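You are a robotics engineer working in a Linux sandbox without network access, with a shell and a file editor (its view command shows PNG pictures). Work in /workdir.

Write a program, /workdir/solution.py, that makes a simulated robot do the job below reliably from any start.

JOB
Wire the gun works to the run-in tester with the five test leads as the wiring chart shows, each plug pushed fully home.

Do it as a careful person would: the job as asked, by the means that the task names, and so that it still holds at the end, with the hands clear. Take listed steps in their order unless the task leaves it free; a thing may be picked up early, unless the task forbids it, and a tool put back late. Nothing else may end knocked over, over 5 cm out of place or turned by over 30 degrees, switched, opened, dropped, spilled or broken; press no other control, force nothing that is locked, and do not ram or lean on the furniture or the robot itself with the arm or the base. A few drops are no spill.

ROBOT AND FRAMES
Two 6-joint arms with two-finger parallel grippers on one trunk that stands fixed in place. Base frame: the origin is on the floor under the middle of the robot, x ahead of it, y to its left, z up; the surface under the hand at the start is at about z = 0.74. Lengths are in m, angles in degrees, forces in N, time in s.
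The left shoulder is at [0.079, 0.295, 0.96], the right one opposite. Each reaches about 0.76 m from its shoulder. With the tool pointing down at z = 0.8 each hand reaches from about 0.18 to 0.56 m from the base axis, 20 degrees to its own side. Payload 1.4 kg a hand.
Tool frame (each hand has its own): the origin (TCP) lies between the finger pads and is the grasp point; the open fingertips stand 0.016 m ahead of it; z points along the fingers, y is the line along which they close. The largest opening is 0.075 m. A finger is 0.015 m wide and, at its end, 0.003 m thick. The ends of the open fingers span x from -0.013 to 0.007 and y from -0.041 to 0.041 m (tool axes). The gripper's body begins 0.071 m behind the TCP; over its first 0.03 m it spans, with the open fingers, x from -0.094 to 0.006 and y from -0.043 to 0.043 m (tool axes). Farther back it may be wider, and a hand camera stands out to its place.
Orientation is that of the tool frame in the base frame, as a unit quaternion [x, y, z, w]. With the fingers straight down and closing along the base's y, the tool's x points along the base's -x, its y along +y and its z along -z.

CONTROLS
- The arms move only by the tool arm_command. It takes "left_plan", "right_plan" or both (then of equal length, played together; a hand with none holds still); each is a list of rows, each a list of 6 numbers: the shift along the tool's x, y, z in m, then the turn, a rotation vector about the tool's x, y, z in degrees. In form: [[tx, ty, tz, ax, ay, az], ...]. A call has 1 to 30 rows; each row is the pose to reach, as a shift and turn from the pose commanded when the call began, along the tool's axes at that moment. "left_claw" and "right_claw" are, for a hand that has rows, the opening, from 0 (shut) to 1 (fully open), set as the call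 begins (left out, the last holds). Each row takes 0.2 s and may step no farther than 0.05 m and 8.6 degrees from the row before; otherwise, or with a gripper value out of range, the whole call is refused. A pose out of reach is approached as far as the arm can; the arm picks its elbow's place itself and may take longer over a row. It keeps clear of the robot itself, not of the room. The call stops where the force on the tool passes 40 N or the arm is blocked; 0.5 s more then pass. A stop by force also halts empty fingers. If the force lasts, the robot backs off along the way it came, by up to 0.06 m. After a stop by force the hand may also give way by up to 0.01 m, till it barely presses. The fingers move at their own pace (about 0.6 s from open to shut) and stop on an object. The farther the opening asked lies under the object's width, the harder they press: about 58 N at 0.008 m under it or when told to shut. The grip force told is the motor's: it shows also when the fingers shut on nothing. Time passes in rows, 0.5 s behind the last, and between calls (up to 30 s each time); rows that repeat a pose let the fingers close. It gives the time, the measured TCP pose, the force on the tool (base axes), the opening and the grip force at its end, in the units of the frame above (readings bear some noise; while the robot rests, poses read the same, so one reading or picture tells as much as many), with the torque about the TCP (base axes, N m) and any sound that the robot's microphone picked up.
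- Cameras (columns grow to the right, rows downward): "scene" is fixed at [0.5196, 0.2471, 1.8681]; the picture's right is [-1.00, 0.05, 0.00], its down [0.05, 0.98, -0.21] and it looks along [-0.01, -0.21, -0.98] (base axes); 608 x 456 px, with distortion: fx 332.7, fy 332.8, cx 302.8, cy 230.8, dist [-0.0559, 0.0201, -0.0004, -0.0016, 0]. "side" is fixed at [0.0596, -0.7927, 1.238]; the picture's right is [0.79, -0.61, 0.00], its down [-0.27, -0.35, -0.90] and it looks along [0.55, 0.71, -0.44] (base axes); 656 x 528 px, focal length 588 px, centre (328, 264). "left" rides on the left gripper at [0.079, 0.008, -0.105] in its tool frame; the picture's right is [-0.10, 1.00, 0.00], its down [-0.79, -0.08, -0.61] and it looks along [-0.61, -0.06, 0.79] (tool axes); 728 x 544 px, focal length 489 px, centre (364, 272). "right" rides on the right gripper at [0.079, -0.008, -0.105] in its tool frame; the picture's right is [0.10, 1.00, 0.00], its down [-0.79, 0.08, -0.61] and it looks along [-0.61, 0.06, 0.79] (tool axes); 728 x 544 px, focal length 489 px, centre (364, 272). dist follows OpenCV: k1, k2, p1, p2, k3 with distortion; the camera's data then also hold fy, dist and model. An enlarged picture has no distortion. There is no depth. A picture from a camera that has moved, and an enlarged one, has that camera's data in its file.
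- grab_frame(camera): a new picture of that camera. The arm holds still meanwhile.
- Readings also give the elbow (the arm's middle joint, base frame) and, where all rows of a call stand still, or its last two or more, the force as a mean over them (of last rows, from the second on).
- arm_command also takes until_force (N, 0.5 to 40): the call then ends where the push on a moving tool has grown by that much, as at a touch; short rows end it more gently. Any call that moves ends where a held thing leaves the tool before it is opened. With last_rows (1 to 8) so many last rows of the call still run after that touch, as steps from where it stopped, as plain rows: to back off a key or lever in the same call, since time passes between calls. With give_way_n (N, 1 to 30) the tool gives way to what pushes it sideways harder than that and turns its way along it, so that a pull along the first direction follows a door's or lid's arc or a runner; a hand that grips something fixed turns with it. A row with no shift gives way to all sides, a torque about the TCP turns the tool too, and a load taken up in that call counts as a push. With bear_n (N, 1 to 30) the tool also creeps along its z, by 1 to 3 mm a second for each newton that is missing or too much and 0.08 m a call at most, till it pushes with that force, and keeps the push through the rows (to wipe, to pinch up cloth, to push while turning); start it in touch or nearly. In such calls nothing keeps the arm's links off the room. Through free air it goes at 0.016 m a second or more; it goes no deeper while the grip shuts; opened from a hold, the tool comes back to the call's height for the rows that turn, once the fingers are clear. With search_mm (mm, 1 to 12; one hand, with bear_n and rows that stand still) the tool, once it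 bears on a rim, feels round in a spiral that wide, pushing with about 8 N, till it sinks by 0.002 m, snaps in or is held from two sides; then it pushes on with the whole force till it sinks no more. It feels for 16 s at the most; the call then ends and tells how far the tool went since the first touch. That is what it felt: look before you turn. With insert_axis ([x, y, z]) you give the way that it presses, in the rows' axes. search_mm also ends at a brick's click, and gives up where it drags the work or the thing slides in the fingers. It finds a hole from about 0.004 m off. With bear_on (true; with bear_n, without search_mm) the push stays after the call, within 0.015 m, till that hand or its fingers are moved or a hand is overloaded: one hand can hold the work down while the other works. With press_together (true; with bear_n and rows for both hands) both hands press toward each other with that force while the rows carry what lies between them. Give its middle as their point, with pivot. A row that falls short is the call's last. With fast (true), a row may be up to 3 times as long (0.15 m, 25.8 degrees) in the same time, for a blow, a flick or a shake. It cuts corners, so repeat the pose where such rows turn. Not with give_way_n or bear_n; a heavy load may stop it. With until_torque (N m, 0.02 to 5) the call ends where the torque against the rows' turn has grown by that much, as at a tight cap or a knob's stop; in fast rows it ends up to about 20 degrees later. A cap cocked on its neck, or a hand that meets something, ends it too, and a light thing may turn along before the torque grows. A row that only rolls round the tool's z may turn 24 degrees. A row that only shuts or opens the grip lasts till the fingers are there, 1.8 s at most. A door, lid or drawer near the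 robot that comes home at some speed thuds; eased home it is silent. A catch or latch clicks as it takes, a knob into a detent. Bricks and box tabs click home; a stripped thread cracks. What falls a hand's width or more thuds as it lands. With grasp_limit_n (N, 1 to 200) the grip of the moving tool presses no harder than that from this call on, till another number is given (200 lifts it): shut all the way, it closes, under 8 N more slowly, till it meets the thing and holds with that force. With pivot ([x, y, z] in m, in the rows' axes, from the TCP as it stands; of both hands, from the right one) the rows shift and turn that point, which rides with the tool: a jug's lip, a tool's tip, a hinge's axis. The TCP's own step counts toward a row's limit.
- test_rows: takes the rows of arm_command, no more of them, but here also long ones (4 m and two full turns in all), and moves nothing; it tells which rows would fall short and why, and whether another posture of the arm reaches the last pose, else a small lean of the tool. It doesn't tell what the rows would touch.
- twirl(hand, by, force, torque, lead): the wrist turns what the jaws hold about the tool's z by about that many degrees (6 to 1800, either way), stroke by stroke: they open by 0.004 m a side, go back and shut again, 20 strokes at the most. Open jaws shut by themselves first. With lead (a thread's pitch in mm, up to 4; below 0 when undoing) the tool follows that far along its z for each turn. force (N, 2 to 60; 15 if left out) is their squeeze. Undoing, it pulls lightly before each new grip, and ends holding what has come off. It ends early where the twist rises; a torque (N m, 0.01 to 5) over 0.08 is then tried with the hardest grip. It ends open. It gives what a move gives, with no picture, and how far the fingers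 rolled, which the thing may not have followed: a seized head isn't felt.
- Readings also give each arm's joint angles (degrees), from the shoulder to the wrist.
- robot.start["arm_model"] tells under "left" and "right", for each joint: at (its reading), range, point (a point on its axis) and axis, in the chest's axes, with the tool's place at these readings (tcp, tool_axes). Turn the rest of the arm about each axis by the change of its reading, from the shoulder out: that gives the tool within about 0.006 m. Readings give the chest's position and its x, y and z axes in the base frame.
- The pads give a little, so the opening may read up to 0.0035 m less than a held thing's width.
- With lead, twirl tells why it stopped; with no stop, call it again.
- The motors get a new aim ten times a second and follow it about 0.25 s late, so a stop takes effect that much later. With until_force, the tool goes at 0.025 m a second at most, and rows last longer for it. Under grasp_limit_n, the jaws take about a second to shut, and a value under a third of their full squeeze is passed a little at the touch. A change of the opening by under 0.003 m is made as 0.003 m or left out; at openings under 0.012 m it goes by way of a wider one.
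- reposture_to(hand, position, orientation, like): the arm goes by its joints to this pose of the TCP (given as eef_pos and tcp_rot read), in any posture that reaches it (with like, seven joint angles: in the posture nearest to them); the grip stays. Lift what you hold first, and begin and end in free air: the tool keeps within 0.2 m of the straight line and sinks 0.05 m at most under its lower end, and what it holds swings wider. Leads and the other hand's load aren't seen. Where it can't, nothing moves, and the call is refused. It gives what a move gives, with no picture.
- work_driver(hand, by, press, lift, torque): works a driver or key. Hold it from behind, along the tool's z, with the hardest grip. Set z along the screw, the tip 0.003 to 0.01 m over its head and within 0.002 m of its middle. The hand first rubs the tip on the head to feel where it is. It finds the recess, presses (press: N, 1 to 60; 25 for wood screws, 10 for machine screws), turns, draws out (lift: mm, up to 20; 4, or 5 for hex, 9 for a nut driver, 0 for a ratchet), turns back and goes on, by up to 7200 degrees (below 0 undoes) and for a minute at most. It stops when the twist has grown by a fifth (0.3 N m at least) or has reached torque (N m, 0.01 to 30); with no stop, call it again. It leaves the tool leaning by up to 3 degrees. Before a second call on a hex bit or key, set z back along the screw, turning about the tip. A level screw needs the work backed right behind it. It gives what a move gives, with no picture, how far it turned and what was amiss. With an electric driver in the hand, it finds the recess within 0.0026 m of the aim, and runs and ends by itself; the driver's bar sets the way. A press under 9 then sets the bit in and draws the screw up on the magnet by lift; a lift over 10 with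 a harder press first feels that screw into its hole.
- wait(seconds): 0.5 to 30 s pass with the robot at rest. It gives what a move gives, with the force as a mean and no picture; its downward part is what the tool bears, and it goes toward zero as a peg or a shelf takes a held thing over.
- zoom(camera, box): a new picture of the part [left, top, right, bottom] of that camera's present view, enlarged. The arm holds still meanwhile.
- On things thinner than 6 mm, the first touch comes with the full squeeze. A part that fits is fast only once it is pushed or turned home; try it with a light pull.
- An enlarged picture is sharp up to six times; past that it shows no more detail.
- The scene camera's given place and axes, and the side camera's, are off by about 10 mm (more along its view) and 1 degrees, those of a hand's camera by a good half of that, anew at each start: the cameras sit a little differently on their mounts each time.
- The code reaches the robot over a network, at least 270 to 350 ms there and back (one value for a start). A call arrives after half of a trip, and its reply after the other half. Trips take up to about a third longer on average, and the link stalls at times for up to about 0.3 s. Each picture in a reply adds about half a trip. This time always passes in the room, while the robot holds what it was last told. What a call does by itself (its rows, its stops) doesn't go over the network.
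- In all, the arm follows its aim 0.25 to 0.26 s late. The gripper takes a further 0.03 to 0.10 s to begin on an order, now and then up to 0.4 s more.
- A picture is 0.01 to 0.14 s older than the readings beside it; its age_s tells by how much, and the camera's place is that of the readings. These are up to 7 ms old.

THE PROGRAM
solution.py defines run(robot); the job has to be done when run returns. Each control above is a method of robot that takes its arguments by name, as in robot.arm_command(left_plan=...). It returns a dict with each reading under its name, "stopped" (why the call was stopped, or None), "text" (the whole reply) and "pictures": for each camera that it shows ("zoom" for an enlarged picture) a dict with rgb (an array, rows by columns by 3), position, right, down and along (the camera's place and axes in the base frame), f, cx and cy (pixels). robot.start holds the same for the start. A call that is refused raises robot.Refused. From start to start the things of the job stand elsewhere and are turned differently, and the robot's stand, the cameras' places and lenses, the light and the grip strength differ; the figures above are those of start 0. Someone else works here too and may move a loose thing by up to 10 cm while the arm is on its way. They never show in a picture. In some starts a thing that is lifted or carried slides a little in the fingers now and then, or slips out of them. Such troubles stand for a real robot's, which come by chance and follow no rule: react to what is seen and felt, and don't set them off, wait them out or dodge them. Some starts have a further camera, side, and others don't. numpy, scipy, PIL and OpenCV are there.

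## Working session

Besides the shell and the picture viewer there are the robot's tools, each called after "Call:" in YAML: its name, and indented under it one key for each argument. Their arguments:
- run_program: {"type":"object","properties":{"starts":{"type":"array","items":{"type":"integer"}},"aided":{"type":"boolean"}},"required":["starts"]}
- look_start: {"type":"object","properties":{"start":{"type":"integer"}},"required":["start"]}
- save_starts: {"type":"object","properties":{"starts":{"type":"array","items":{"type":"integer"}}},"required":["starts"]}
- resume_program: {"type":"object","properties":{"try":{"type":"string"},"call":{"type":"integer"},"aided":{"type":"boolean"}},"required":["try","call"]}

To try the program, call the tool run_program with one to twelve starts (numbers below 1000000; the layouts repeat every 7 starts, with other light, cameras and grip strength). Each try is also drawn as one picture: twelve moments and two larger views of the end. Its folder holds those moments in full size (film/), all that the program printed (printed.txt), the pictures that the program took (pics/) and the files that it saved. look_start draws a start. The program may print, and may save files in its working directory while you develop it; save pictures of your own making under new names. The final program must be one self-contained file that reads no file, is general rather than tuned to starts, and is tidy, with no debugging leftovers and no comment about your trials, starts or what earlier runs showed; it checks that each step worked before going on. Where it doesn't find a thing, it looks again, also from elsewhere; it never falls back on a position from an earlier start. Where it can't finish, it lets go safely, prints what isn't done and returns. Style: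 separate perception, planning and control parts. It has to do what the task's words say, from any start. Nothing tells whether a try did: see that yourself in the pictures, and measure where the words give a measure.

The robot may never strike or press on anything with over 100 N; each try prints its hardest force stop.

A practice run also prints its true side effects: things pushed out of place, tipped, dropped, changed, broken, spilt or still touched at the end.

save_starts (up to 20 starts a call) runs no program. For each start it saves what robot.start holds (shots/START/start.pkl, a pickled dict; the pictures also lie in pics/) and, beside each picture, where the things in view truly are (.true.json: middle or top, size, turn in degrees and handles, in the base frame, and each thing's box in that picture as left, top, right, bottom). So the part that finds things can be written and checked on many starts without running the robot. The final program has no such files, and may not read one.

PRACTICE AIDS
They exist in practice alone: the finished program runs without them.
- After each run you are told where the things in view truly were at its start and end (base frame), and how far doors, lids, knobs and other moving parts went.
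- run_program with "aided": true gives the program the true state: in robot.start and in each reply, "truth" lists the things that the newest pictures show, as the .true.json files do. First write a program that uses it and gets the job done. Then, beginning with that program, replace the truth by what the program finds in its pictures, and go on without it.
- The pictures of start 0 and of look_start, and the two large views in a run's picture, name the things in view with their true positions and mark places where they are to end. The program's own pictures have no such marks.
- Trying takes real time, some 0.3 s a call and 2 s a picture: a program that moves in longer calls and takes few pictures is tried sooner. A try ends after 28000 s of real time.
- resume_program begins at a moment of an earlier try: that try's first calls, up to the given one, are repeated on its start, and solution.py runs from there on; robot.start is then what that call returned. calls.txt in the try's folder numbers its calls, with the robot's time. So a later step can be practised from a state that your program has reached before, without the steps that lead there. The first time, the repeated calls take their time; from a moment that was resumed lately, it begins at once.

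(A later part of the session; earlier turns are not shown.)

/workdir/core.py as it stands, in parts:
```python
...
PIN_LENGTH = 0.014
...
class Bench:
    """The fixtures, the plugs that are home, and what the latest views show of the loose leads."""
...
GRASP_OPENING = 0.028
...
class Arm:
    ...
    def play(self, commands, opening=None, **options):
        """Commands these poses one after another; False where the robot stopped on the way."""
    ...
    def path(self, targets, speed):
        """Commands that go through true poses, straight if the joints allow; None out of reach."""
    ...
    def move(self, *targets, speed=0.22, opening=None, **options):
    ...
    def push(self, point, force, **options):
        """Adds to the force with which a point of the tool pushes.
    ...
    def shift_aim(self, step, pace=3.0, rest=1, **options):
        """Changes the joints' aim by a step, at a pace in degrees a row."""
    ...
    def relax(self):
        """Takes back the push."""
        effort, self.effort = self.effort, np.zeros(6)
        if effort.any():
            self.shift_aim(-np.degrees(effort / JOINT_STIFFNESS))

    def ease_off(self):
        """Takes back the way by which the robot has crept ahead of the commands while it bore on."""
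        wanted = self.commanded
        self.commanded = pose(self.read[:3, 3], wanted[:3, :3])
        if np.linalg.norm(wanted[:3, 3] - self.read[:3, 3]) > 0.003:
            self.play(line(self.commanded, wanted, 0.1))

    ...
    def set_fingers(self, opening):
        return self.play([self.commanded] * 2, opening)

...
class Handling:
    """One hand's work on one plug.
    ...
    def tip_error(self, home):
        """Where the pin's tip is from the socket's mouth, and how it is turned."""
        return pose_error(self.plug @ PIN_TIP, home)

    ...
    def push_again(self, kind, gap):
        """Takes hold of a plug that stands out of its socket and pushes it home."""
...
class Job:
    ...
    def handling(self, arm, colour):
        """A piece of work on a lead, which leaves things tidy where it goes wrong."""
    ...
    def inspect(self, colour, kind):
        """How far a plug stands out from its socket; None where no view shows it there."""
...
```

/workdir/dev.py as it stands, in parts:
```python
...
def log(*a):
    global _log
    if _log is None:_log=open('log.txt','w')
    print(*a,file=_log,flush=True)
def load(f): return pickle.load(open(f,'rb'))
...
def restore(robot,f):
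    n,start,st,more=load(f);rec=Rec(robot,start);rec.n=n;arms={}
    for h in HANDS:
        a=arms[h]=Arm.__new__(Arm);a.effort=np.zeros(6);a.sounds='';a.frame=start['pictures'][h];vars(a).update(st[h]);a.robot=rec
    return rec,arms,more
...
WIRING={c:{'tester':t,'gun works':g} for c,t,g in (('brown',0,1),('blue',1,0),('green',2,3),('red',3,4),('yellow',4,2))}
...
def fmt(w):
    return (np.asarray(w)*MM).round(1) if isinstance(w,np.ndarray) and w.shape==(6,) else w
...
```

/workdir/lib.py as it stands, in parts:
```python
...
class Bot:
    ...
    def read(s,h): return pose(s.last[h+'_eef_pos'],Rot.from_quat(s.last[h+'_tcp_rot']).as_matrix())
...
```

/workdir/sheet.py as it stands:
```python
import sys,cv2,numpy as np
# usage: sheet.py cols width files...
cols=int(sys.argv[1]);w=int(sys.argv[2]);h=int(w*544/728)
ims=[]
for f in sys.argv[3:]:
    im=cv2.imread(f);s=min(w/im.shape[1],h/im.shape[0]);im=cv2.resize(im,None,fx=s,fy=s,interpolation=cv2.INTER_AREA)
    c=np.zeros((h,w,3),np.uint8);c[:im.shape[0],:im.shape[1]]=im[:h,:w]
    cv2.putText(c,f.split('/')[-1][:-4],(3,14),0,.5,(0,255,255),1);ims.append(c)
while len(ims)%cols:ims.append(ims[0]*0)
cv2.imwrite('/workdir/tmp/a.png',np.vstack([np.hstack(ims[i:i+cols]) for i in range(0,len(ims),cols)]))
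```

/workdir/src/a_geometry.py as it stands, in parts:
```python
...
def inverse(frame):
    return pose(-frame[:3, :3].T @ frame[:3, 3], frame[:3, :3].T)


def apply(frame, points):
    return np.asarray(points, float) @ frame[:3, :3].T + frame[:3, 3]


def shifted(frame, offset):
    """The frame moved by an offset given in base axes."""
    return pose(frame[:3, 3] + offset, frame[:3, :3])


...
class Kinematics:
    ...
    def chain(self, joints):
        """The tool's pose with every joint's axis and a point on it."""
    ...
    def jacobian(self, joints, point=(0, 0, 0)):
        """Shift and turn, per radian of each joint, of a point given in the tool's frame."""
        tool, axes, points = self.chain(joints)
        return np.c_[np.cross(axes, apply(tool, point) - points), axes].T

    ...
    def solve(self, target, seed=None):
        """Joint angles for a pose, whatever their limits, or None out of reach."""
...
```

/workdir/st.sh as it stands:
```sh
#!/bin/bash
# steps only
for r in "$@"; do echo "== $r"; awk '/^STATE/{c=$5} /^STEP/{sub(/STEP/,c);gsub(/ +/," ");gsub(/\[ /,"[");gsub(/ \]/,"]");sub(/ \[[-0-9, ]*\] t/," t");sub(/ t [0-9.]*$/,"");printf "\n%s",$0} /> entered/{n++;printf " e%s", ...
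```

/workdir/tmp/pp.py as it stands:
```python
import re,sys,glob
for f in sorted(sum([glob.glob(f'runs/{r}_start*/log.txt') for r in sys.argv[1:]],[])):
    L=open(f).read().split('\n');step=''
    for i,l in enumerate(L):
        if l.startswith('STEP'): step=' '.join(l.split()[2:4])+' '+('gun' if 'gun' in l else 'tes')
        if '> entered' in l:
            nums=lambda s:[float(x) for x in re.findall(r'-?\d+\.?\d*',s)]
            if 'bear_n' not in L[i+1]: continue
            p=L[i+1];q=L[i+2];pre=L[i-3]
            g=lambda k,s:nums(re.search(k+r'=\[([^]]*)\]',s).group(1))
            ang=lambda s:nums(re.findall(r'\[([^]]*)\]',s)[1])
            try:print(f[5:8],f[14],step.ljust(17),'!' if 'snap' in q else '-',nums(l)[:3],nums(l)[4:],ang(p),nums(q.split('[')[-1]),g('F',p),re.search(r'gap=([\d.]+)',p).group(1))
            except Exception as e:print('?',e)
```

```bash
cd /workdir && cat > tmp/exp.py <<'E'
from dev import *
def setup(robot,run='020_start1',call=498):
    rec,arms,m=restore(robot,f'/workdir/runs/{run}/s{call}.state');b=Bench(m['panels'],WIRING);b.seated=m['seated'];b.top=m['top']
    rec.limit=5000;job=Job(arms,b);job.active=arms.get(m.get('active'));return rec,arms,b,job
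def counter():
    f='/workdir/tmp/counter';n=int(open(f).read());open(f,'w').write(str(n+1));return n
def rep(s,home,tag):
    r=s.arm.robot.last;log('pressed',tag,s.arm.sounds,fmt(s.tip_error(home)),'F',s.arm.force,'T',r[s.arm.hand+'_torque']);return 'snap' in s.arm.sounds
def finish(s,axis):
    arm=s.arm;s.hold=None;arm.relax();arm.ease_off();arm.set_fingers(GRASP_OPENING);arm.ease_off();arm.move(shifted(arm.pose,0.05*Z-0.025*axis));arm.commanded=arm.read
def A(s,home,pushing=0.0):
    arm,axis=s.arm,home[:3,0];rep(s,home,0)
    for force in (7,11,15,19,23,27):
        ok=arm.push(apply(s.hold,PIN_LENGTH*X),(force-pushing)*axis,pace=1.5,rest=3);pushing=force
        if rep(s,home,force) or not ok: break
    finish(s,axis)
def B(s,home,pushing=0.0):
    arm,axis=s.arm,home[:3,0];rep(s,home,0)
    for force in (13,17,21):
        ok=arm.push(apply(s.hold,PIN_LENGTH*X),(force+7-pushing)*axis,pace=1.5,rest=3,bear_n=float(force),insert_axis=(arm.commanded[:3,:3].T@axis).tolist());pushing=force+7
        if rep(s,home,force) or not ok: break
    finish(s,axis)
def C(s,home,pushing=0.0):
    arm,axis=s.arm,home[:3,0];rep(s,home,0);tip=apply(s.hold,PIN_LENGTH*X)
    arm.push(tip,15*axis,pace=1.5,rest=3);rep(s,home,15)
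    for name,way in (('roll',[8,0,0]),('roll',[-16,0,0]),('roll',[8,0,0]),('pitch',[0,3,0]),('pitch',[0,-6,0]),('pitch',[0,3,0]),('yaw',[0,0,3]),('yaw',[0,0,-6]),('yaw',[0,0,3])):
        J=arm.kinematics.jacobian(arm.joints,apply(s.hold,0.008*X));step=np.linalg.solve(J,np.r_[0,0,0,np.array(way,float)])
        ok=arm.shift_aim(step,2.0,2)
        if rep(s,home,(name,way)) or not ok: break
    finish(s,axis)
E
echo 0 > tmp/counter; cat > solution.py <<'E'
import sys;sys.path[:0]=["/workdir","/workdir/tmp"]
from exp import *
def run(robot):
    try:
        rec,arms,b,job=setup(robot);n=counter();Handling.press_home=[A,B,C][n];log('VARIANT',n)
        with job.handling(arms['left'],'green') as h: h.push_again('tester',0.003)
        log('GAP',job.inspect('green','tester'))
    except BaseException: log(traceback.format_exc())
E
```

```text
(no output)
```

Call:
resume_program:
  try: "020_start1"
  call: 498

```text
start 1: the program ran to its end; ended at 951 s after 14 calls; force stops 0; side effects: none; picture: runs/023_start1/film.png
truly, at the start (base frame, m): brown test lead middle [0.588, -0.315, 0.743]; brown plug middle [0.441, -0.362, 0.747], turned 45.0 degrees; brown plug middle [0.433, -0.315, 0.747], turned 49.0 degrees; blue test lead middle [0.534, 0.293, 0.743]; blue plug middle [0.43, 0.186, 0.747], turned -42.0 degrees; blue plug middle [0.429, 0.234, 0.747], turned -5.0 degrees; green test lead middle [0.581, 0.413, 0.743]; green plug middle [0.438, 0.356, 0.747], turned 50.0 degrees; green plug middle [0.427, 0.403, 0.747], turned 54.0 degrees; red test lead middle [0.526, -0.542, 0.743]; red plug middle [0.389, -0.473, 0.747], turned 33.0 degrees; red plug middle [0.417, -0.434, 0.747], turned -72.0 degrees; yellow test lead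 middle [0.522, 0.527, 0.743]; yellow plug middle [0.381, 0.464, 0.747], turned 15.0 degrees; yellow plug middle [0.368, 0.51, 0.747], turned -47.0 degrees
truly, at the end (base frame, m): brown test lead middle [0.339, 0.051, 0.753]; brown plug middle [0.467, 0.212, 0.776], turned 91.0 degrees; brown plug middle [0.467, -0.111, 0.776], turned 47.0 degrees; blue test lead middle [0.363, 0.032, 0.753]; blue plug middle [0.467, -0.067, 0.776], turned -85.0 degrees; blue plug middle [0.467, 0.169, 0.776], turned -11.0 degrees; green test lead middle [0.293, 0.157, 0.749]; green plug middle [0.421, 0.205, 0.747], turned -130.0 degrees; green plug middle [0.463, 0.125, 0.777], turned 140.0 degrees; red test lead middle [0.526, -0.542, 0.743]; red plug middle [0.389, -0.473, 0.747], turned 33.0 degrees; red plug middle [0.417, -0.434, 0.747], turned -79.0 degrees; yellow test lead middle [0.522, 0.527, 0.743]; yellow plug middle [0.381, 0.464, 0.747], turned 109.0 degrees; yellow plug middle [0.368, 0.51, 0.747], turned -47.0 degrees; wiring chart middle [0.773, 0.045, 0.907], turned -73.0 degrees
```

Call:
resume_program:
  try: "020_start1"
  call: 498

```text
start 1: the program ran to its end; ended at 948 s after 12 calls; force stops 0; side effects: none; picture: runs/024_start1/film.png
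truly, at the start (base frame, m): brown test lead middle [0.588, -0.315, 0.743]; brown plug middle [0.441, -0.362, 0.747], turned 45.0 degrees; brown plug middle [0.433, -0.315, 0.747], turned 49.0 degrees; blue test lead middle [0.534, 0.293, 0.743]; blue plug middle [0.43, 0.186, 0.747], turned -42.0 degrees; blue plug middle [0.429, 0.234, 0.747], turned -5.0 degrees; green test lead middle [0.581, 0.413, 0.743]; green plug middle [0.438, 0.356, 0.747], turned 50.0 degrees; green plug middle [0.427, 0.403, 0.747], turned 54.0 degrees; red test lead middle [0.526, -0.542, 0.743]; red plug middle [0.389, -0.473, 0.747], turned 33.0 degrees; red plug middle [0.417, -0.434, 0.747], turned -72.0 degrees; yellow test lead middle [0.522, 0.527, 0.743]; yellow plug middle [0.381, 0.464, 0.747], turned 15.0 degrees; yellow plug middle [0.368, 0.51, 0.747], turned -47.0 degrees
truly, at the end (base frame, m): brown test lead middle [0.339, 0.051, 0.753]; brown plug middle [0.467, 0.212, 0.776], turned 91.0 degrees; brown plug middle [0.467, -0.111, 0.776], turned 47.0 degrees; blue test lead middle [0.363, 0.032, 0.753]; blue plug middle [0.467, -0.067, 0.776], turned -85.0 degrees; blue plug middle [0.467, 0.169, 0.776], turned -11.0 degrees; green test lead middle [0.293, 0.157, 0.75]; green plug middle [0.421, 0.205, 0.747], turned -130.0 degrees; green plug middle [0.463, 0.125, 0.777], turned 149.0 degrees; red test lead middle [0.526, -0.542, 0.743]; red plug middle [0.389, -0.473, 0.747], turned 33.0 degrees; red plug middle [0.417, -0.434, 0.747], turned -79.0 degrees; yellow test lead middle [0.522, 0.527, 0.743]; yellow plug middle [0.381, 0.464, 0.747], turned 109.0 degrees; yellow plug middle [0.368, 0.51, 0.747], turned -47.0 degrees; wiring chart middle [0.773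, 0.045, 0.907], turned -73.0 degrees
```

Call:
resume_program:
  try: "020_start1"
  call: 498

```text
start 1: the program ran to its end; ended at 970 s after 23 calls; force stops 0; side effects: none; picture: runs/025_start1/film.png
truly, at the start (base frame, m): brown test lead middle [0.588, -0.315, 0.743]; brown plug middle [0.441, -0.362, 0.747], turned 45.0 degrees; brown plug middle [0.433, -0.315, 0.747], turned 49.0 degrees; blue test lead middle [0.534, 0.293, 0.743]; blue plug middle [0.43, 0.186, 0.747], turned -42.0 degrees; blue plug middle [0.429, 0.234, 0.747], turned -5.0 degrees; green test lead middle [0.581, 0.413, 0.743]; green plug middle [0.438, 0.356, 0.747], turned 50.0 degrees; green plug middle [0.427, 0.403, 0.747], turned 54.0 degrees; red test lead middle [0.526, -0.542, 0.743]; red plug middle [0.389, -0.473, 0.747], turned 33.0 degrees; red plug middle [0.417, -0.434, 0.747], turned -72.0 degrees; yellow test lead middle [0.522, 0.527, 0.743]; yellow plug middle [0.381, 0.464, 0.747], turned 15.0 degrees; yellow plug middle [0.368, 0.51, 0.747], turned -47.0 degrees
truly, at the end (base frame, m): brown test lead middle [0.339, 0.051, 0.753]; brown plug middle [0.467, 0.212, 0.776], turned 91.0 degrees; brown plug middle [0.467, -0.111, 0.776], turned 47.0 degrees; blue test lead middle [0.363, 0.032, 0.753]; blue plug middle [0.467, -0.067, 0.776], turned -85.0 degrees; blue plug middle [0.467, 0.169, 0.776], turned -11.0 degrees; green test lead middle [0.292, 0.157, 0.749]; green plug middle [0.421, 0.205, 0.747], turned -132.0 degrees; green plug middle [0.462, 0.126, 0.776], turned -145.0 degrees; red test lead middle [0.526, -0.542, 0.743]; red plug middle [0.389, -0.473, 0.747], turned 33.0 degrees; red plug middle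 [0.417, -0.434, 0.747], turned -79.0 degrees; yellow test lead middle [0.522, 0.527, 0.743]; yellow plug middle [0.381, 0.464, 0.747], turned 109.0 degrees; yellow plug middle [0.368, 0.51, 0.747], turned -47.0 degrees; wiring chart middle [0.773, 0.045, 0.907], turned -73.0 degrees
```

```bash
cd /workdir && cat > pl.sh <<'E'
#!/bin/bash
for r in "$@"; do sed -E 's/ +/ /g;s/\[ /[/g;s/ \]/]/g;s/ t=[0-9.]+//;s/, .insert_axis[^}]*//' runs/$r*/log.txt | grep -E 'VARIANT|pressed|GAP|stopped|Error|PRINT' | sed -E 's/.*\|\| stopped/stopped/' | cut -c1-150; done
E
chmod +x pl.sh; ./pl.sh 023 024 025
```

```text
VARIANT 0
pressed 0 [11. 0.1 0. 0.5 -0. 0.1] F [-3.9 1.9 0.9] T [-0.06, -0.11, 0.04]
pressed 7 [10.4 1.2 -0.6 0.5 0.2 -0.1] F [-8.3 1.2 0.9] T [-0.02, -0.01, 0.07]
pressed 11 [10.5 1.4 -0.7 0.4 0.5 0.] F [-14.1 0.6 0.8] T [-0.05, 0.01, 0.05]
stopped in row 8 (left hand): the arm was blocked; the commanded pose is now the measured one
pressed 15 [11.1 1.2 0. 0.6 0.6 -0.2] F [2.6 -0.7 -1.8] T [0.06, 0.2, 0.0]
GAP 0.00323619433019412
VARIANT 1
pressed 0 [11. 0.1 0. 0.2 -0.1 0.2] F [-3.9 1.9 0.9] T [-0.07, -0.11, 0.04]
stopped in row 20 (left hand): the arm was blocked; the commanded pose is now the measured one
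pressed 13 [10.6 1.1 -1.1 1.1 2.7 -0.2] F [-0.7 0.7 -2.] T [0.14, -0.02, 0.0]
GAP 0.0031423458093738366
VARIANT 2
pressed 0 [11. 0.3 0. 0.1 -0. 0.1] F [-2.3 1.4 0.4] T [-0.09, -0.13, 0.05]
stopped in row 16 (left hand): the arm was blocked; the commanded pose is now the measured one
pressed 15 [10.5 0.8 -0. 0.1 0.7 -0.1] F [1.9 -0.3 -3.2] T [0.09, 0.18, 0.03]
pressed ('roll', [8, 0, 0]) [11. 0.8 0.3 7.1 0.5 -0.3] F [-0.7 1.5 -2.] T [-0.1, 0.04, 0.0]
pressed ('roll', [-16, 0, 0]) [11.1 0.6 1.6 -7.3 -1.1 -0.8] F [4.4 -1.9 -6.] T [-0.01, 0.12, -0.03]
pressed ('roll', [8, 0, 0]) [10.4 0.3 1.5 -1. -0.9 -1.2] F [2.3 -0.6 -7.9] T [-0.15, 0.15, -0.1]
pressed ('pitch', [0, 3, 0]) [10.2 -0.1 1.1 -0.3 1.4 -1.2] F [2.4 0.1 -10.6] T [-0.1, -0.25, -0.01]
pressed ('pitch', [0, -6, 0]) [10.3 0.4 1.7 -0.4 -3.3 -0.9] F [5. -2.2 -6.7] T [-0.14, 0.1, -0.08]
pressed ('pitch', [0, 3, 0]) [9.4 -0.7 1.7 -0.3 -1. -1.2] F [6.9 -1.4 -11.9] T [0.02, 0.3, -0.05]
pressed ('yaw', [0, 0, 3]) [9.4 -0. 1.8 -0.7 -0.8 1.3] F [6.1 -1.1 -11.1] T [-0.09, 0.32, -0.12]
pressed ('yaw', [0, 0, -6]) [9.6 -0.2 1.7 -0.1 -1.1 -3.6] F [6.5 -2.7 -8.6] T [0.0, 0.07, 0.07]
pressed ('yaw', [0, 0, 3]) [9. -0.3 1.8 -0.7 -0.9 -1.8] F [7.5 -1.4 -11.3] T [-0.12, 0.26, -0.14]
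GAP 0.004870997728295023
```

```bash
cd /workdir && python3 tmp/pp.py 019 018 017 | sed 's/,//g'; ./st.sh 020_start2 020_start5 020_start6 | grep -E '==|P17' | cut -c1-150
```

```text
018 0 blue left gun     - [7.5 0.1 0.9] [-0.0 0.8] [0.5 29.5 1.7] [12.0 5.3 -2.2 1.7 2.3 0.2] [-20.1 6.4 0.7] 0.0129
019 0 blue left tes     ! [4.0 1.9 0.2] [0.5 0.2] [0.3 31.2 1.3] [8.3 3.3 -3.2 1.4 2.3 0.2] [-16.7 0.7 3.2] 0.0129
019 0 blue left gun     ! [6.5 3.4 -0.6] [-0.3 0.4] [0.5 30.1 2.0] [12.5 6.0 -2.1 1.9 1.4 0.2] [-12.2 -1.1 0.9] 0.0129
019 0 green left tes    ! [4.4 2.5 -0.4] [0.4 0.5] [0.9 45.4 1.1] [9.1 4.1 -3.9 1.2 1.0 0.5] [-19.3 2.3 4.4] 0.0129
019 1 blue left tes     ! [7.0 0.8 1.8] [-0.5 0.0] [0.6 30.0 0.6] [11.1 1.2 -0.5 0.7 2.2 -0.1] [-16.0 -0.4 3.5] 0.013
019 1 blue left gun     ! [8.1 1.1 0.7] [-0.4 0.3] [0.8 30.1 1.2] [13.2 2.3 -0.0 1.1 1.5 0.2] [-16.2 1.1 2.1] 0.013
019 1 brown right gun   ! [5.5 -0.5 -0.2] [-0.1 -0.1] [0.3 29.0 -0.9] [10.5 -1.7 -2.1 -1.1 2.4 -0.2] [-19.3 -2.6 1.1] 0.013
019 1 brown right tes   ! [7.8 -1.7 0.1] [-0.3 -0.1] [0.1 30.1 23.8] [13.4 -0.8 0.4 -1.3 1.7 0.2] [-0.6 -0.8 0.2] 0.013
019 2 brown right gun   ! [4.0 -2.7 -2.0] [0.4 0.0] [-1.4 29.1 -1.4] [8.5 -5.1 -2.5 -1.0 3.0 -0.3] [-18.0 -1.6 3.8] 0.013
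019 2 brown right tes   ! [6.7 -3.8 -1.5] [-0.1 -0.6] [-2.0 30.5 22.1] [13.6 -7.0 -2.7 -2.6 1.7 -0.2] [-18.3 -4.0 1.6] 0.013
019 3 brown right gun   ! [4.7 -2.6 -0.6] [0.3 -0.1] [-0.0 27.7 -1.3] [8.3 -5.3 -2.9 -1.2 2.9 -0.2] [-17.0 0.1 2.5] 0.013
019 3 brown right tes   ! [6.8 -3.7 -1.0] [-0.2 -0.5] [-0.7 29.9 23.0] [14.2 -1.5 -0.2 -1.7 2.0 -0.1] [1.4 2.9 -0.7] 0.013
019 4 blue left tes     ! [4.5 1.7 -1.0] [0.2 -0.0] [-0.1 28.5 0.6] [7.4 3.0 -3.1 0.8 3.1 0.1] [-20.9 2.8 2.1] 0.013
019 4 blue left gun     ! [6.4 2.5 -0.3] [-0.1 0.3] [-0.2 29.8 1.9] [11.7 5.0 -2.2 1.9 2.0 0.4] [-24.1 9.6 2.8] 0.013
019 4 brown right gun   ! [5.2 -1.9 -0.7] [0.1 -0.3] [-0.2 28.6 -1.2] [9.6 -3.9 -2.4 -1.1 2.9 -0.2] [-17.6 -1.3 2.2] 0.013
019 4 brown right tes   ! [7.1 -1.9 0.2] [-0.2 -0.5] [-0.6 30.3 23.5] [12.9 -1.2 0.4 -1.3 1.7 0.3] [-0.3 2.2 1.5] 0.013
019 6 blue left tes     ! [4.3 1.8 0.2] [0.3 0.2] [-0.6 29.8 -0.1] [12.1 0.0 -0.1 0.2 2.4 0.2] [1.5 -1.0 -3.6] 0.0129
019 6 blue left gun     ! [7.5 2.5 -0.6] [-0.6 0.8] [-0.2 28.9 1.8] [13.9 5.0 -2.3 1.8 1.9 0.2] [-17.8 3.8 0.7] 0.0129
019 6 green left tes    ! [4.3 2.3 -0.7] [0.0 0.2] [-0.8 30.2 1.1] [8.9 3.8 -2.6 1.2 2.8 0.0] [-19.1 2.2 2.6] 0.0129
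== 020_start2
250 IN red R [.51 -.53] -65 tester e7.4 P13 P17! g0.4
652 IN green L [.52 0.5] 103 tester e4.9 P13 P17 P21 P25 g-1.9
867 pull green L [.21 .47] 90 f3 -> [.26 .44] <LATER no plug of the green lead can be taken.> g0. g-0.1 g0.1 g-2. g-0.3 g0. g-2.2 P13 P17! g0.4 g0. g0
1072 pull green L [.21 .47] 90 f3 -> [.26 .44] <LATER no plug of the green lead can be taken.> g0.1 g-0.1 g0.1 g-2. P13 P17 P21 P25 g-0.8 g-0.4 g0.1 g
== 020_start5
690 IN green L [.27 -.12] -131 gun e5.1 P13 P17! g0.2
758 IN yellow L [.51 .33] -93 tester e5.8 P13 P17 P21 P25 g-2.
== 020_start6
517 IN green L [.34 .13] -98 tester e7. P13 P17 P21 P25 g-2.2 g-2.3 P13 P17 P21 P25 g-2.3 P13 P17 P21! g0.5
```

```bash
cd /workdir && cat > tmp/bl.py <<'E'
import re,glob,numpy as np
rows=[]
for f in sorted(glob.glob('runs/02[0-5]_start*/log.txt')):
    for l in open(f):
        m=re.search(r'c(\d+) t=\S+ (\w) n=(\d+) \[([^]]*)\] \[([^]]*)\] e=\[([^]]*)\] F=\[([^]]*)\]',l)
        if not m: continue
        e=np.array(m.group(6).split(),float)
        if np.linalg.norm(e[:3])<85: continue
        b=re.search(r'stopped in row (\d+).*?: the (\w+)',l);bn=re.search(r"bear_n': (\d+)",l)
        if bn and bn.group(1)=='25':continue
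        rows.append((round(np.linalg.norm(e[:3])),round(np.linalg.norm(e[3:]),1),int(m.group(3)),bn and bn.group(1),b and b.groups(),m.group(7).split()[0],m.group(2),m.group(4).split()[1]))
rows.sort(key=lambda r:r[0])
for r in rows[::3]: print(*r)
E
python3 tmp/bl.py | sed "s/[(),']//g" | column -c 200
```

```text
bash: column: command not found
```

```bash
cd /workdir && python3 tmp/bl.py | sed "s/[(),']//g" | paste - - -
```

```text
86 18.1 9 13 None -16.7 l -0.1879	87 21.4 11 13 None -17.9 l 0.0446	88 21.2 11 13 None -17.9 r -0.0717
89 21.1 11 13 None -17.4 l 0.044	90 18.4 9 13 None -16. r 0.2007	91 19.1 9 13 None -16.5 l -0.1878
92 20.8 11 13 None -16.5 r -0.1237	93 21.7 11 13 None -16.7 r -0.1185	94 23.0 11 13 None -18.2 r -0.1151
95 21.0 11 13 None -17.7 l 0.1279	96 22.5 11 13 None -16.2 r -0.1078	96 23.7 18 13 None -20.6 l 0.0408
97 20.1 9 13 9 arm -3.6 r 0.2111	98 22.7 11 13 None -18.4 r -0.1028	99 22.9 11 13 None -18. l 0.1261
101 25.5 18 13 18 arm 1.1 l 0.037	102 22.6 11 13 None -16.4 l 0.1699	102 24.2 19 13 None -27.4 l 0.1314
103 24.4 19 13 None -23.6 l 0.1322	104 24.5 19 13 None -22.4 l 0.1315	105 23.4 12 13 None -20.1 r -0.2051
106 24.8 19 13 None -26.3 l 0.1322	107 22.9 14 None 11 force 0.7 r -0.1077	108 23.7 12 13 None -18.7 r -0.2389
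109 24.8 12 13 None -21.8 r -0.2417	110 25.7 20 13 None -21.1 r -0.2023	111 10.7 11 None 8 force 4.3 l 0.04
114 42.9 18 None 13 force -2.9 r -0.1174	121 29.2 9 17 None -25.6 l 0.0419	126 25.5 16 None 16 arm 1.9 l 0.1308
128 28.8 18 17 13 arm -6.7 l -0.1537	129 32.5 9 17 9 arm -2.2 l 0.0377	132 31.4 9 17 None -29.6 l 0.122
134 33.1 10 None None 0.5 r 0.0528	136 31.0 9 17 None -24.3 l 0.132	139 31.1 9 17 None -25.4 l 0.1316
140 32.3 9 17 None -26.7 l 0.1321	142 31.9 9 17 None -26. l 0.1318	143 33.5 9 17 9 arm -2.5 l 0.1314
146 34.9 8 21 8 arm -0.2 l 0.0489	148 34.5 10 17 10 arm -0.3 r -0.1994	153 38.3 24 21 14 arm -4.9 r 0.0859
156 33.9 2 None None -1.2 l -0.1867	164 39.6 9 21 9 arm -3.1 l 0.038	166 40.1 9 21 8 force -2.8 l 0.0381
170 43.3 28 21 20 force -3. l 0.037	174 31.6 22 21 None -4.5 l -0.1951	176 39.9 9 21 8 arm -2.1 l 0.1315
178 37.6 2 None None -2.1 r 0.0858	179 40.5 9 21 7 force -2.5 l 0.1321	180 40.7 9 21 8 arm -0.8 l 0.1322
181 45.9 29 21 20 force -2.9 l 0.1309	189 44.2 31 21 12 force 0.2 l 0.1724	196 47.1 31 21 18 force -2. r -0.2508
269 45.5 27 None 16 force 2.1 l 0.1446	293 46.6 20 None 4 force 0.6 l -0.0561	299 28.7 19 None 6 force -0.5 r -0.0218
353 16.0 24 None 7 force -1.3 r -0.0313	510 129.3 35 None 3 force -3.8 r 0.0587	
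```

```bash
cd /workdir && cat >> tmp/exp.py <<'E'
def D(s,home,pushing=0.0):
    arm,axis=s.arm,home[:3,0];rep(s,home,0)
    for force in (7,18,22,26,30):
        ok=arm.push(apply(s.hold,PIN_LENGTH*X),(force-pushing)*axis,pace=5,rest=2);pushing=force if ok else 0
        if rep(s,home,force): break
        if force>7: arm.relax();pushing=0;rep(s,home,'relaxed')
    finish(s,axis)
def aims(arm,steps,**o):
    tool=lambda j:arm.kinematics.chain(j)[0]
    aim=arm.kinematics.solve(tool(arm.joints)@inverse(arm.read)@arm.commanded,arm.joints);base=arm.commanded@inverse(tool(aim))
    return arm.play([base@tool(aim+st) for st in steps],**o)
def E(s,home,pushing=0.0):
    arm,axis=s.arm,home[:3,0];rep(s,home,0);tip=apply(s.hold,PIN_LENGTH*X)
    for force in (15,19,23,27):
        J=arm.kinematics.jacobian(arm.joints,tip);bend=np.degrees(J[:3].T@axis*force/JOINT_STIFFNESS);tw=np.linalg.solve(J,np.r_[0,0,0,axis])
        steps=[bend*k/7 for k in range(1,8)]+[bend+tw*a for a in (4,8,4,0,-4,-8,-4,0)]+[bend*k/7 for k in range(6,-1,-1)]
        ok=aims(arm,steps[:20]);aims(arm,[steps[-1]-steps[19]]*2) if ok else 0
        if rep(s,home,force): break
    finish(s,axis)
E
echo 3 > tmp/counter; sed -i 's/\[A,B,C\]/[A,B,C,D,E]/' solution.py
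```

```text
(no output)
```

Call:
resume_program:
  try: "020_start1"
  call: 498

```text
start 1: the program ran to its end; ended at 958 s after 17 calls; force stops 0; side effects: none; picture: runs/026_start1/film.png
truly, at the start (base frame, m): brown test lead middle [0.588, -0.315, 0.743]; brown plug middle [0.441, -0.362, 0.747], turned 45.0 degrees; brown plug middle [0.433, -0.315, 0.747], turned 49.0 degrees; blue test lead middle [0.534, 0.293, 0.743]; blue plug middle [0.43, 0.186, 0.747], turned -42.0 degrees; blue plug middle [0.429, 0.234, 0.747], turned -5.0 degrees; green test lead middle [0.581, 0.413, 0.743]; green plug middle [0.438, 0.356, 0.747], turned 50.0 degrees; green plug middle [0.427, 0.403, 0.747], turned 54.0 degrees; red test lead middle [0.526, -0.542, 0.743]; red plug middle [0.389, -0.473, 0.747], turned 33.0 degrees; red plug middle [0.417, -0.434, 0.747], turned -72.0 degrees; yellow test lead middle [0.522, 0.527, 0.743]; yellow plug middle [0.381, 0.464, 0.747], turned 15.0 degrees; yellow plug middle [0.368, 0.51, 0.747], turned -47.0 degrees
truly, at the end (base frame, m): brown test lead middle [0.339, 0.051, 0.753]; brown plug middle [0.467, 0.212, 0.776], turned 91.0 degrees; brown plug middle [0.467, -0.111, 0.776], turned 47.0 degrees; blue test lead middle [0.363, 0.032, 0.753]; blue plug middle [0.467, -0.067, 0.776], turned -85.0 degrees; blue plug middle [0.467, 0.169, 0.776], turned -11.0 degrees; green test lead middle [0.294, 0.156, 0.749]; green plug middle [0.421, 0.205, 0.747], turned -131.0 degrees; green plug middle [0.465, 0.125, 0.776], turned -147.0 degrees; red test lead middle [0.526, -0.542, 0.743]; red plug middle [0.389, -0.473, 0.747], turned 33.0 degrees; red plug middle [0.417, -0.434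, 0.747], turned -79.0 degrees; yellow test lead middle [0.522, 0.527, 0.743]; yellow plug middle [0.381, 0.464, 0.747], turned 109.0 degrees; yellow plug middle [0.368, 0.51, 0.747], turned -47.0 degrees; wiring chart middle [0.773, 0.045, 0.907], turned -73.0 degrees
```

Call:
resume_program:
  try: "020_start1"
  call: 498

```text
start 1: the program ran to its end; ended at 952 s after 15 calls; force stops 0; side effects: none; picture: runs/027_start1/film.png
truly, at the start (base frame, m): brown test lead middle [0.588, -0.315, 0.743]; brown plug middle [0.441, -0.362, 0.747], turned 45.0 degrees; brown plug middle [0.433, -0.315, 0.747], turned 49.0 degrees; blue test lead middle [0.534, 0.293, 0.743]; blue plug middle [0.43, 0.186, 0.747], turned -42.0 degrees; blue plug middle [0.429, 0.234, 0.747], turned -5.0 degrees; green test lead middle [0.581, 0.413, 0.743]; green plug middle [0.438, 0.356, 0.747], turned 50.0 degrees; green plug middle [0.427, 0.403, 0.747], turned 54.0 degrees; red test lead middle [0.526, -0.542, 0.743]; red plug middle [0.389, -0.473, 0.747], turned 33.0 degrees; red plug middle [0.417, -0.434, 0.747], turned -72.0 degrees; yellow test lead middle [0.522, 0.527, 0.743]; yellow plug middle [0.381, 0.464, 0.747], turned 15.0 degrees; yellow plug middle [0.368, 0.51, 0.747], turned -47.0 degrees
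truly, at the end (base frame, m): brown test lead middle [0.339, 0.051, 0.753]; brown plug middle [0.467, 0.212, 0.776], turned 91.0 degrees; brown plug middle [0.467, -0.111, 0.776], turned 47.0 degrees; blue test lead middle [0.363, 0.032, 0.753]; blue plug middle [0.467, -0.067, 0.776], turned -85.0 degrees; blue plug middle [0.467, 0.169, 0.776], turned -11.0 degrees; green test lead middle [0.295, 0.156, 0.749]; green plug middle [0.421, 0.205, 0.747], turned -130.0 degrees; green plug middle [0.467, 0.125, 0.776], turned 124.0 degrees; red test lead middle [0.526, -0.542, 0.743]; red plug middle [0.389, -0.473, 0.747], turned 33.0 degrees; red plug middle [0.417, -0.434, 0.747], turned -79.0 degrees; yellow test lead middle [0.522, 0.527, 0.743]; yellow plug middle [0.381, 0.464, 0.747], turned 109.0 degrees; yellow plug middle [0.368, 0.51, 0.747], turned -47.0 degrees; wiring chart middle [0.773, 0.045, 0.907], turned -73.0 degrees
```

```bash
cd /workdir && ./pl.sh 026 027
```

```text
VARIANT 3
pressed 0 [11. 0.2 0. 0.1 -0. 0.] F [-2.3 0.9 1.6] T [-0.03, -0.09, 0.04]
pressed 7 [10.3 1.1 -0.4 0.3 0.6 0.1] F [-6.7 0.8 -0.9] T [0.03, 0.19, 0.04]
stopped in row 6 (left hand): the arm was blocked; the commanded pose is now the measured one
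pressed 18 [12. 0.8 -0.1 0.3 0.5 0.1] F [-0.4 -1. -1.6] T [0.08, 0.13, 0.01]
pressed relaxed [12. 0.8 -0.1 0.3 0.5 0.1] F [-0.4 -1. -1.6] T [0.08, 0.13, 0.01]
stopped in row 9 (left hand): the arm was blocked; the commanded pose is now the measured one
pressed 22 [11.9 0.9 -0. -0.2 0.8 0.2] F [0.4 -0.1 -3.] T [0.04, 0.13, 0.03]
pressed relaxed [11.9 0.9 -0. -0.2 0.8 0.2] F [0.4 -0.1 -3.] T [0.04, 0.13, 0.03]
stopped in row 9 (left hand): the arm was blocked; the commanded pose is now the measured one
pressed 26 [12.9 1.2 -0.5 -0.2 1.2 0.3] F [-2.5 -1.2 -5.2] T [0.17, -0.16, 0.17]
pressed relaxed [12.9 1.2 -0.5 -0.2 1.2 0.3] F [-2.5 -1.2 -5.2] T [0.17, -0.16, 0.17]
stopped in row 10 (left hand): the arm was blocked; the commanded pose is now the measured one
pressed 30 [13.6 1. 0. -1.1 1.6 0.4] F [-7.8 2.9 -1.8] T [-0.04, -0.54, 0.12]
pressed relaxed [13.6 1. 0. -1.1 1.6 0.4] F [-7.8 2.9 -1.8] T [-0.04, -0.54, 0.12]
GAP 0.001147682117361326
VARIANT 4
pressed 0 [11. 0.1 0. 0.2 -0.1 0.2] F [-3.9 1.9 0.9] T [-0.07, -0.11, 0.04]
pressed 15 heard: snap [14.7 0.1 -0. 0.1 -0.4 -0.2] F [1. -0.5 2.6] T [0.01, 0.01, -0.02]
GAP -0.0002107659569710596
```

```bash
cd /workdir && grep -h -B1 '> panel' runs/020_start6/log.txt | grep -v '^--' | paste - - | awk '{print $3":"$6}' | tr '\n' ' '; python3 sheet.py 3 520 runs/020_start6/p{103,105,237,431}.jpg runs/020_start4/p153.jpg runs/020_start3/p060.jpg
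```

```text
51:216 53:183 54:309 75:165 77:123 78:188 103:164 105:17 115:165 117:14 136:166 138:15 148:169 150:26 160:167 162:17 180:196 182:199 183:306 185:338 187:256 188:331 190:265 191:327 213:189 215:171 216:227 235:123 237:13 247:129 249:12 259:128 261:14 271:128 273:13 283:129 285:18 295:123 297:23 313:132 315:19 333:116 335:103 336:193 347:178 349:179 350:207 352:184 354:259 356:262 358:293 360:311 362:226 378:99 380:39 393:107 395:65 396:187 429:59 431:37 
```

View /workdir/tmp/a.png

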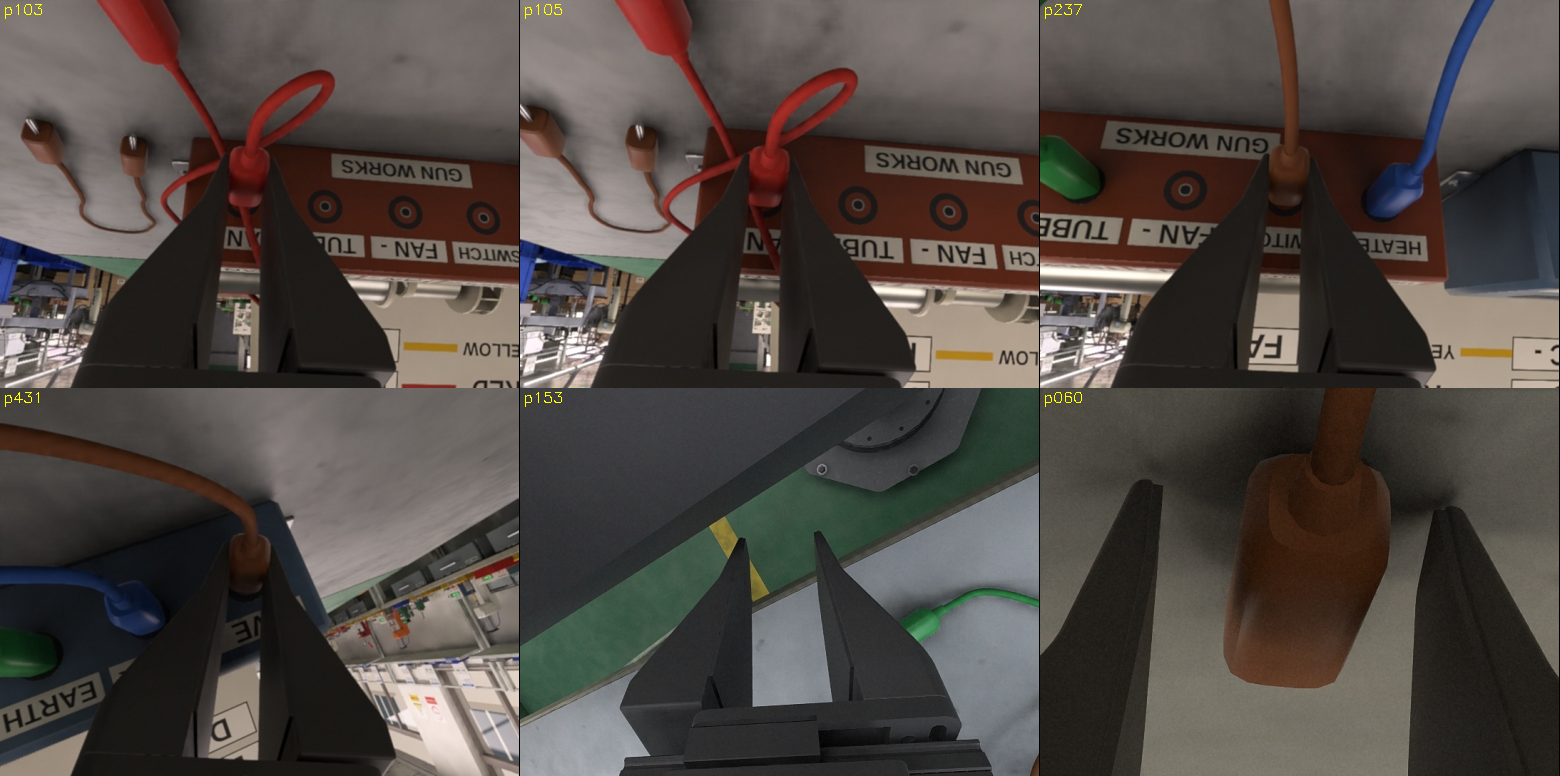

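```bash
cd /workdir && for s in 0 2 3; do grep -B1 -E '> gap .*\[ *-(1\.[3-9]|2\.[0-3]|0\.8)' runs/020_start$s/log.txt | grep -v '^--' | paste - - | sed -E 's/ +/ /g' | sed "s/^/$s/"; done
```

```text
0 c1294 picture 470	 > gap 0 0.92 0.92 [-1.5 0.1 -0. 0.2 -0.2 0.5]
0 c1523 picture 566	 > gap 0 0.92 0.92 [-1.6 0. 0. 0.6 0. 0.5]
2 c240 picture 86	 > gap 0 0.93 0.85 [-1.6 -0.1 -0.2 0.4 -1. 0.2]
2 c681 picture 232	 > gap 0 0.9 0.83 [-1.9 0. -0.2 2.6 -0.4 -0.5]
2 c922 picture 322	 > gap 0 0.92 0.9 [-2.2 0. -0.4 0. 1.1 -0.1]
2 c1134 picture 395	 > gap 0 0.91 0.92 [-0.8 0.1 -0. -1.9 0.6 0.4]
2 c1489 picture 530	 > gap 0 0.9 0.93 [-0.8 0. -0. -1.9 0.6 0.3]
3 c585 picture 191	 > gap 0 0.91 0.87 [-1.7 -0.3 0.9 5.5 2.3 1.6]
3 c790 picture 265	 > gap 0 0.57 0.85 [-1.6 0.3 0.7 14.1 2.5 1.5]
```

```bash
cd /workdir && cat > tmp/gp.py <<'E'
import sys;sys.path.insert(0,'/workdir')
from dev import *
out=[]
for run,k,colour,kind in (('020_start0',470,'blue','gun works'),('020_start3',191,'red','tester'),('020_start3',265,'red','tester'),('020_start2',86,'red','gun works'),('020_start2',395,'red','tester'),('020_start2',322,'green','tester')):
    out.append(f'runs/{run}/p{k:03d}.jpg')
print(' '.join(out))
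E
python3 sheet.py 3 520 $(python3 tmp/gp.py)
```

```text
(no output)
```

View /workdir/tmp/a.png

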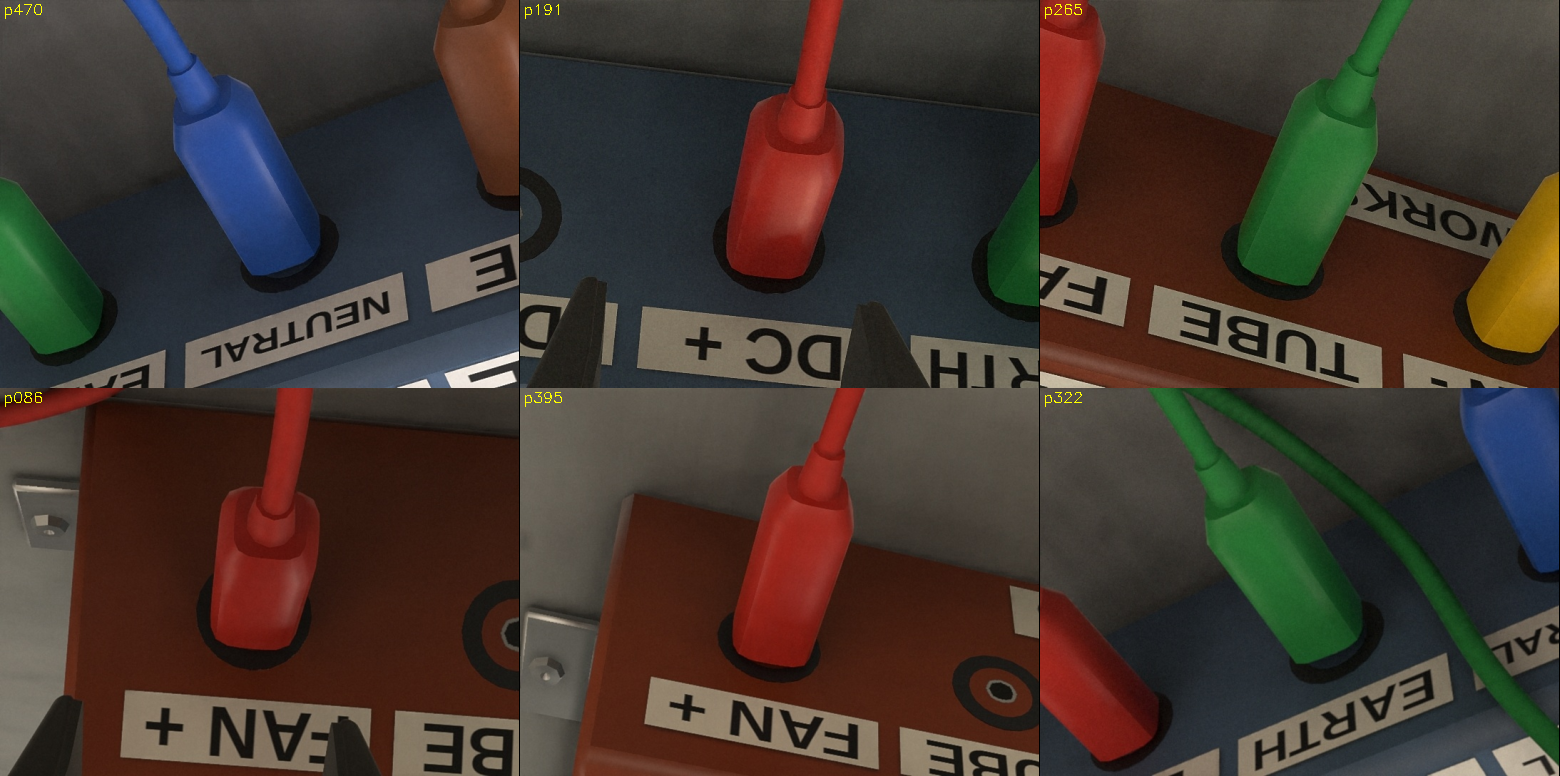

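```bash
cd /workdir && ./st.sh 020_start2 | head -12 | cut -c1-120; grep -n -B8 'c240 picture 86' runs/020_start2/log.txt | sed -E 's/ +/ /g;s/\[ /[/g;s/ \]/]/g;s/ t=[0-9.]+//;s/, .insert_axis[^}]*//' | cut -c1-230
```

```text
== 020_start2

77 drag brown R [.35 -.32] 150 r3 -> [.39 -0.1]
91 IN brown R [.39 -.12] 80 gun e9. P13! g0.8
128 drag brown R [.37 -.43] -155 r3 -> [.35 -.08]
143 IN brown R [.35 -.07] 103 tester e8.5 P13! g0.3
196 drag red R [.36 -.15] 120 r3 -> [.39 0.]
211 IN red R [.39 .00] 92 gun e9.7 P13! g-1.6
250 IN red R [.51 -.53] -65 tester e7.4 P13 P17! g0.4
302 drag blue L [.38 .30] 166 r3 -> [.35 .08]
317 IN blue L [.34 .08] -105 tester e6.4 P13! g0.
355 drag blue L [.41 .35] 179 r3 -> [.27 .12]
296- > pressed 13.0 heard: snap [12.3 -2.1 -4.1 -0.4 1.9 -0.1]
297- c234 r n=7 [0.4393 -0.2517 0.781] [-1. 45.9 0.2] e=[11.7 1.1 1.6 0.6 0.6 -0.] F=[0.2 0.4 -0.6] gap=0.013 g=58.2 
298- c235 r n=2 [0.4373 -0.252 0.781] [-0.8 47.1 0.7] e=[9.4 0.7 1.8 1. -0.5 0.1] F=[10.3 2.1 -7.4] gap=0.013 g=57.7 
299- c236 r n=2 [0.4341 -0.2523 0.78] [-0.9 46.7 0.7] e=[6.3 0.4 0.7 1. -0.2 0.] F=[2.1 0.4 -0.9] gap=0.0279 g=0.1 
300- c237 r n=2 [0.4239 -0.2542 0.7765] [-1. 45.9 0.3] e=[-3.9 -1.1 -3.2 0.7 0.7 0.] F=[1.4 0.2 -1.2] gap=0.0279 g=0.1 
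301- c238 r n=4 [0.397 -0.2577 0.8241] [-1.2 45.4 0.6] e=[-1.8 -3.1 -2.6 0.4 0.4 -0.] F=[4.2 0.3 -2.7] gap=0.0279 g=0.0 
302- c239 picture 85
303- > panel 188 [-0.1 0.6 1.2 0.1 0.2 0.2]
304: c240 picture 86
```

```bash
cd /workdir && for s in 0 1 2 3 4 5 6; do grep -B3 -E '> gap 0 0\.[0-5]' runs/020_start$s/log.txt | grep -v '^--' | paste - - - - | sed -E 's/ +/ /g' | sed "s/^/$s/" | cut -c1-160; done; python3 - <<'E'
import pickle
s=pickle.load(open('shots/0/start.pkl','rb'));print(s['arm_model']['left']['range'])
E
```

```text
3 c119 picture 46	 > panel 297 [-0.2 0.1 0.3 -0.1 -0.1 -0. ]	 c120 picture 47	 > gap 0 0.49 0.6 [-6.9 -0. 0.5 2.4 -2.6 -0.4]
3 c789 picture 264	 > panel 216 [ 0.1 -0.6 0.3 -0. -0. -0. ]	 c790 picture 265	 > gap 0 0.57 0.85 [-1.6 0.3 0.7 14.1 2.5 1.5]
4 c1000 picture 333	 > panel 238 [ 0.8 -0.3 0.4 0. -0.2 -0. ]	 c1001 picture 334	 > gap 0 0.0 -0.61 [ 0. 0. 0. -45. -0. -0.]
4 c1003 picture 335	 > panel 207 [ 0.2 -0. 0.1 0. -0.1 0. ]	 c1004 picture 336	 > gap 0 0.0 -0.65 [ 0. 0. 0. -15. 0. 0.]
4 c1006 picture 337	 > panel 237 [-0. 0.3 0. -0.1 0. -0. ]	 c1007 picture 338	 > gap 0 0.0 -0.34 [ 0. 0. 0. -45. 0. 0.]
4 c1126 picture 376	 > panel 225 [ 0.3 -0.2 0.4 0.1 -0.1 0. ]	 c1127 picture 377	 > gap 0 0.56 0.83 [-4.1 0.2 0.7 8. 2.7 1.6]
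4 c1138 picture 379	 > panel 219 [ 0.2 -0.1 0. 0. 0.1 0. ]	 c1139 picture 380	 > gap 0 0.57 0.83 [-0.7 0.2 0.7 8.2 3.2 1. ]
[[-148.0, 173.0], [-88.0, 118.0], [0.0, 0.0], [2.0, 175.0], [-88.0, 88.0], [2.0, 178.0], [-118.0, 118.0]]
```

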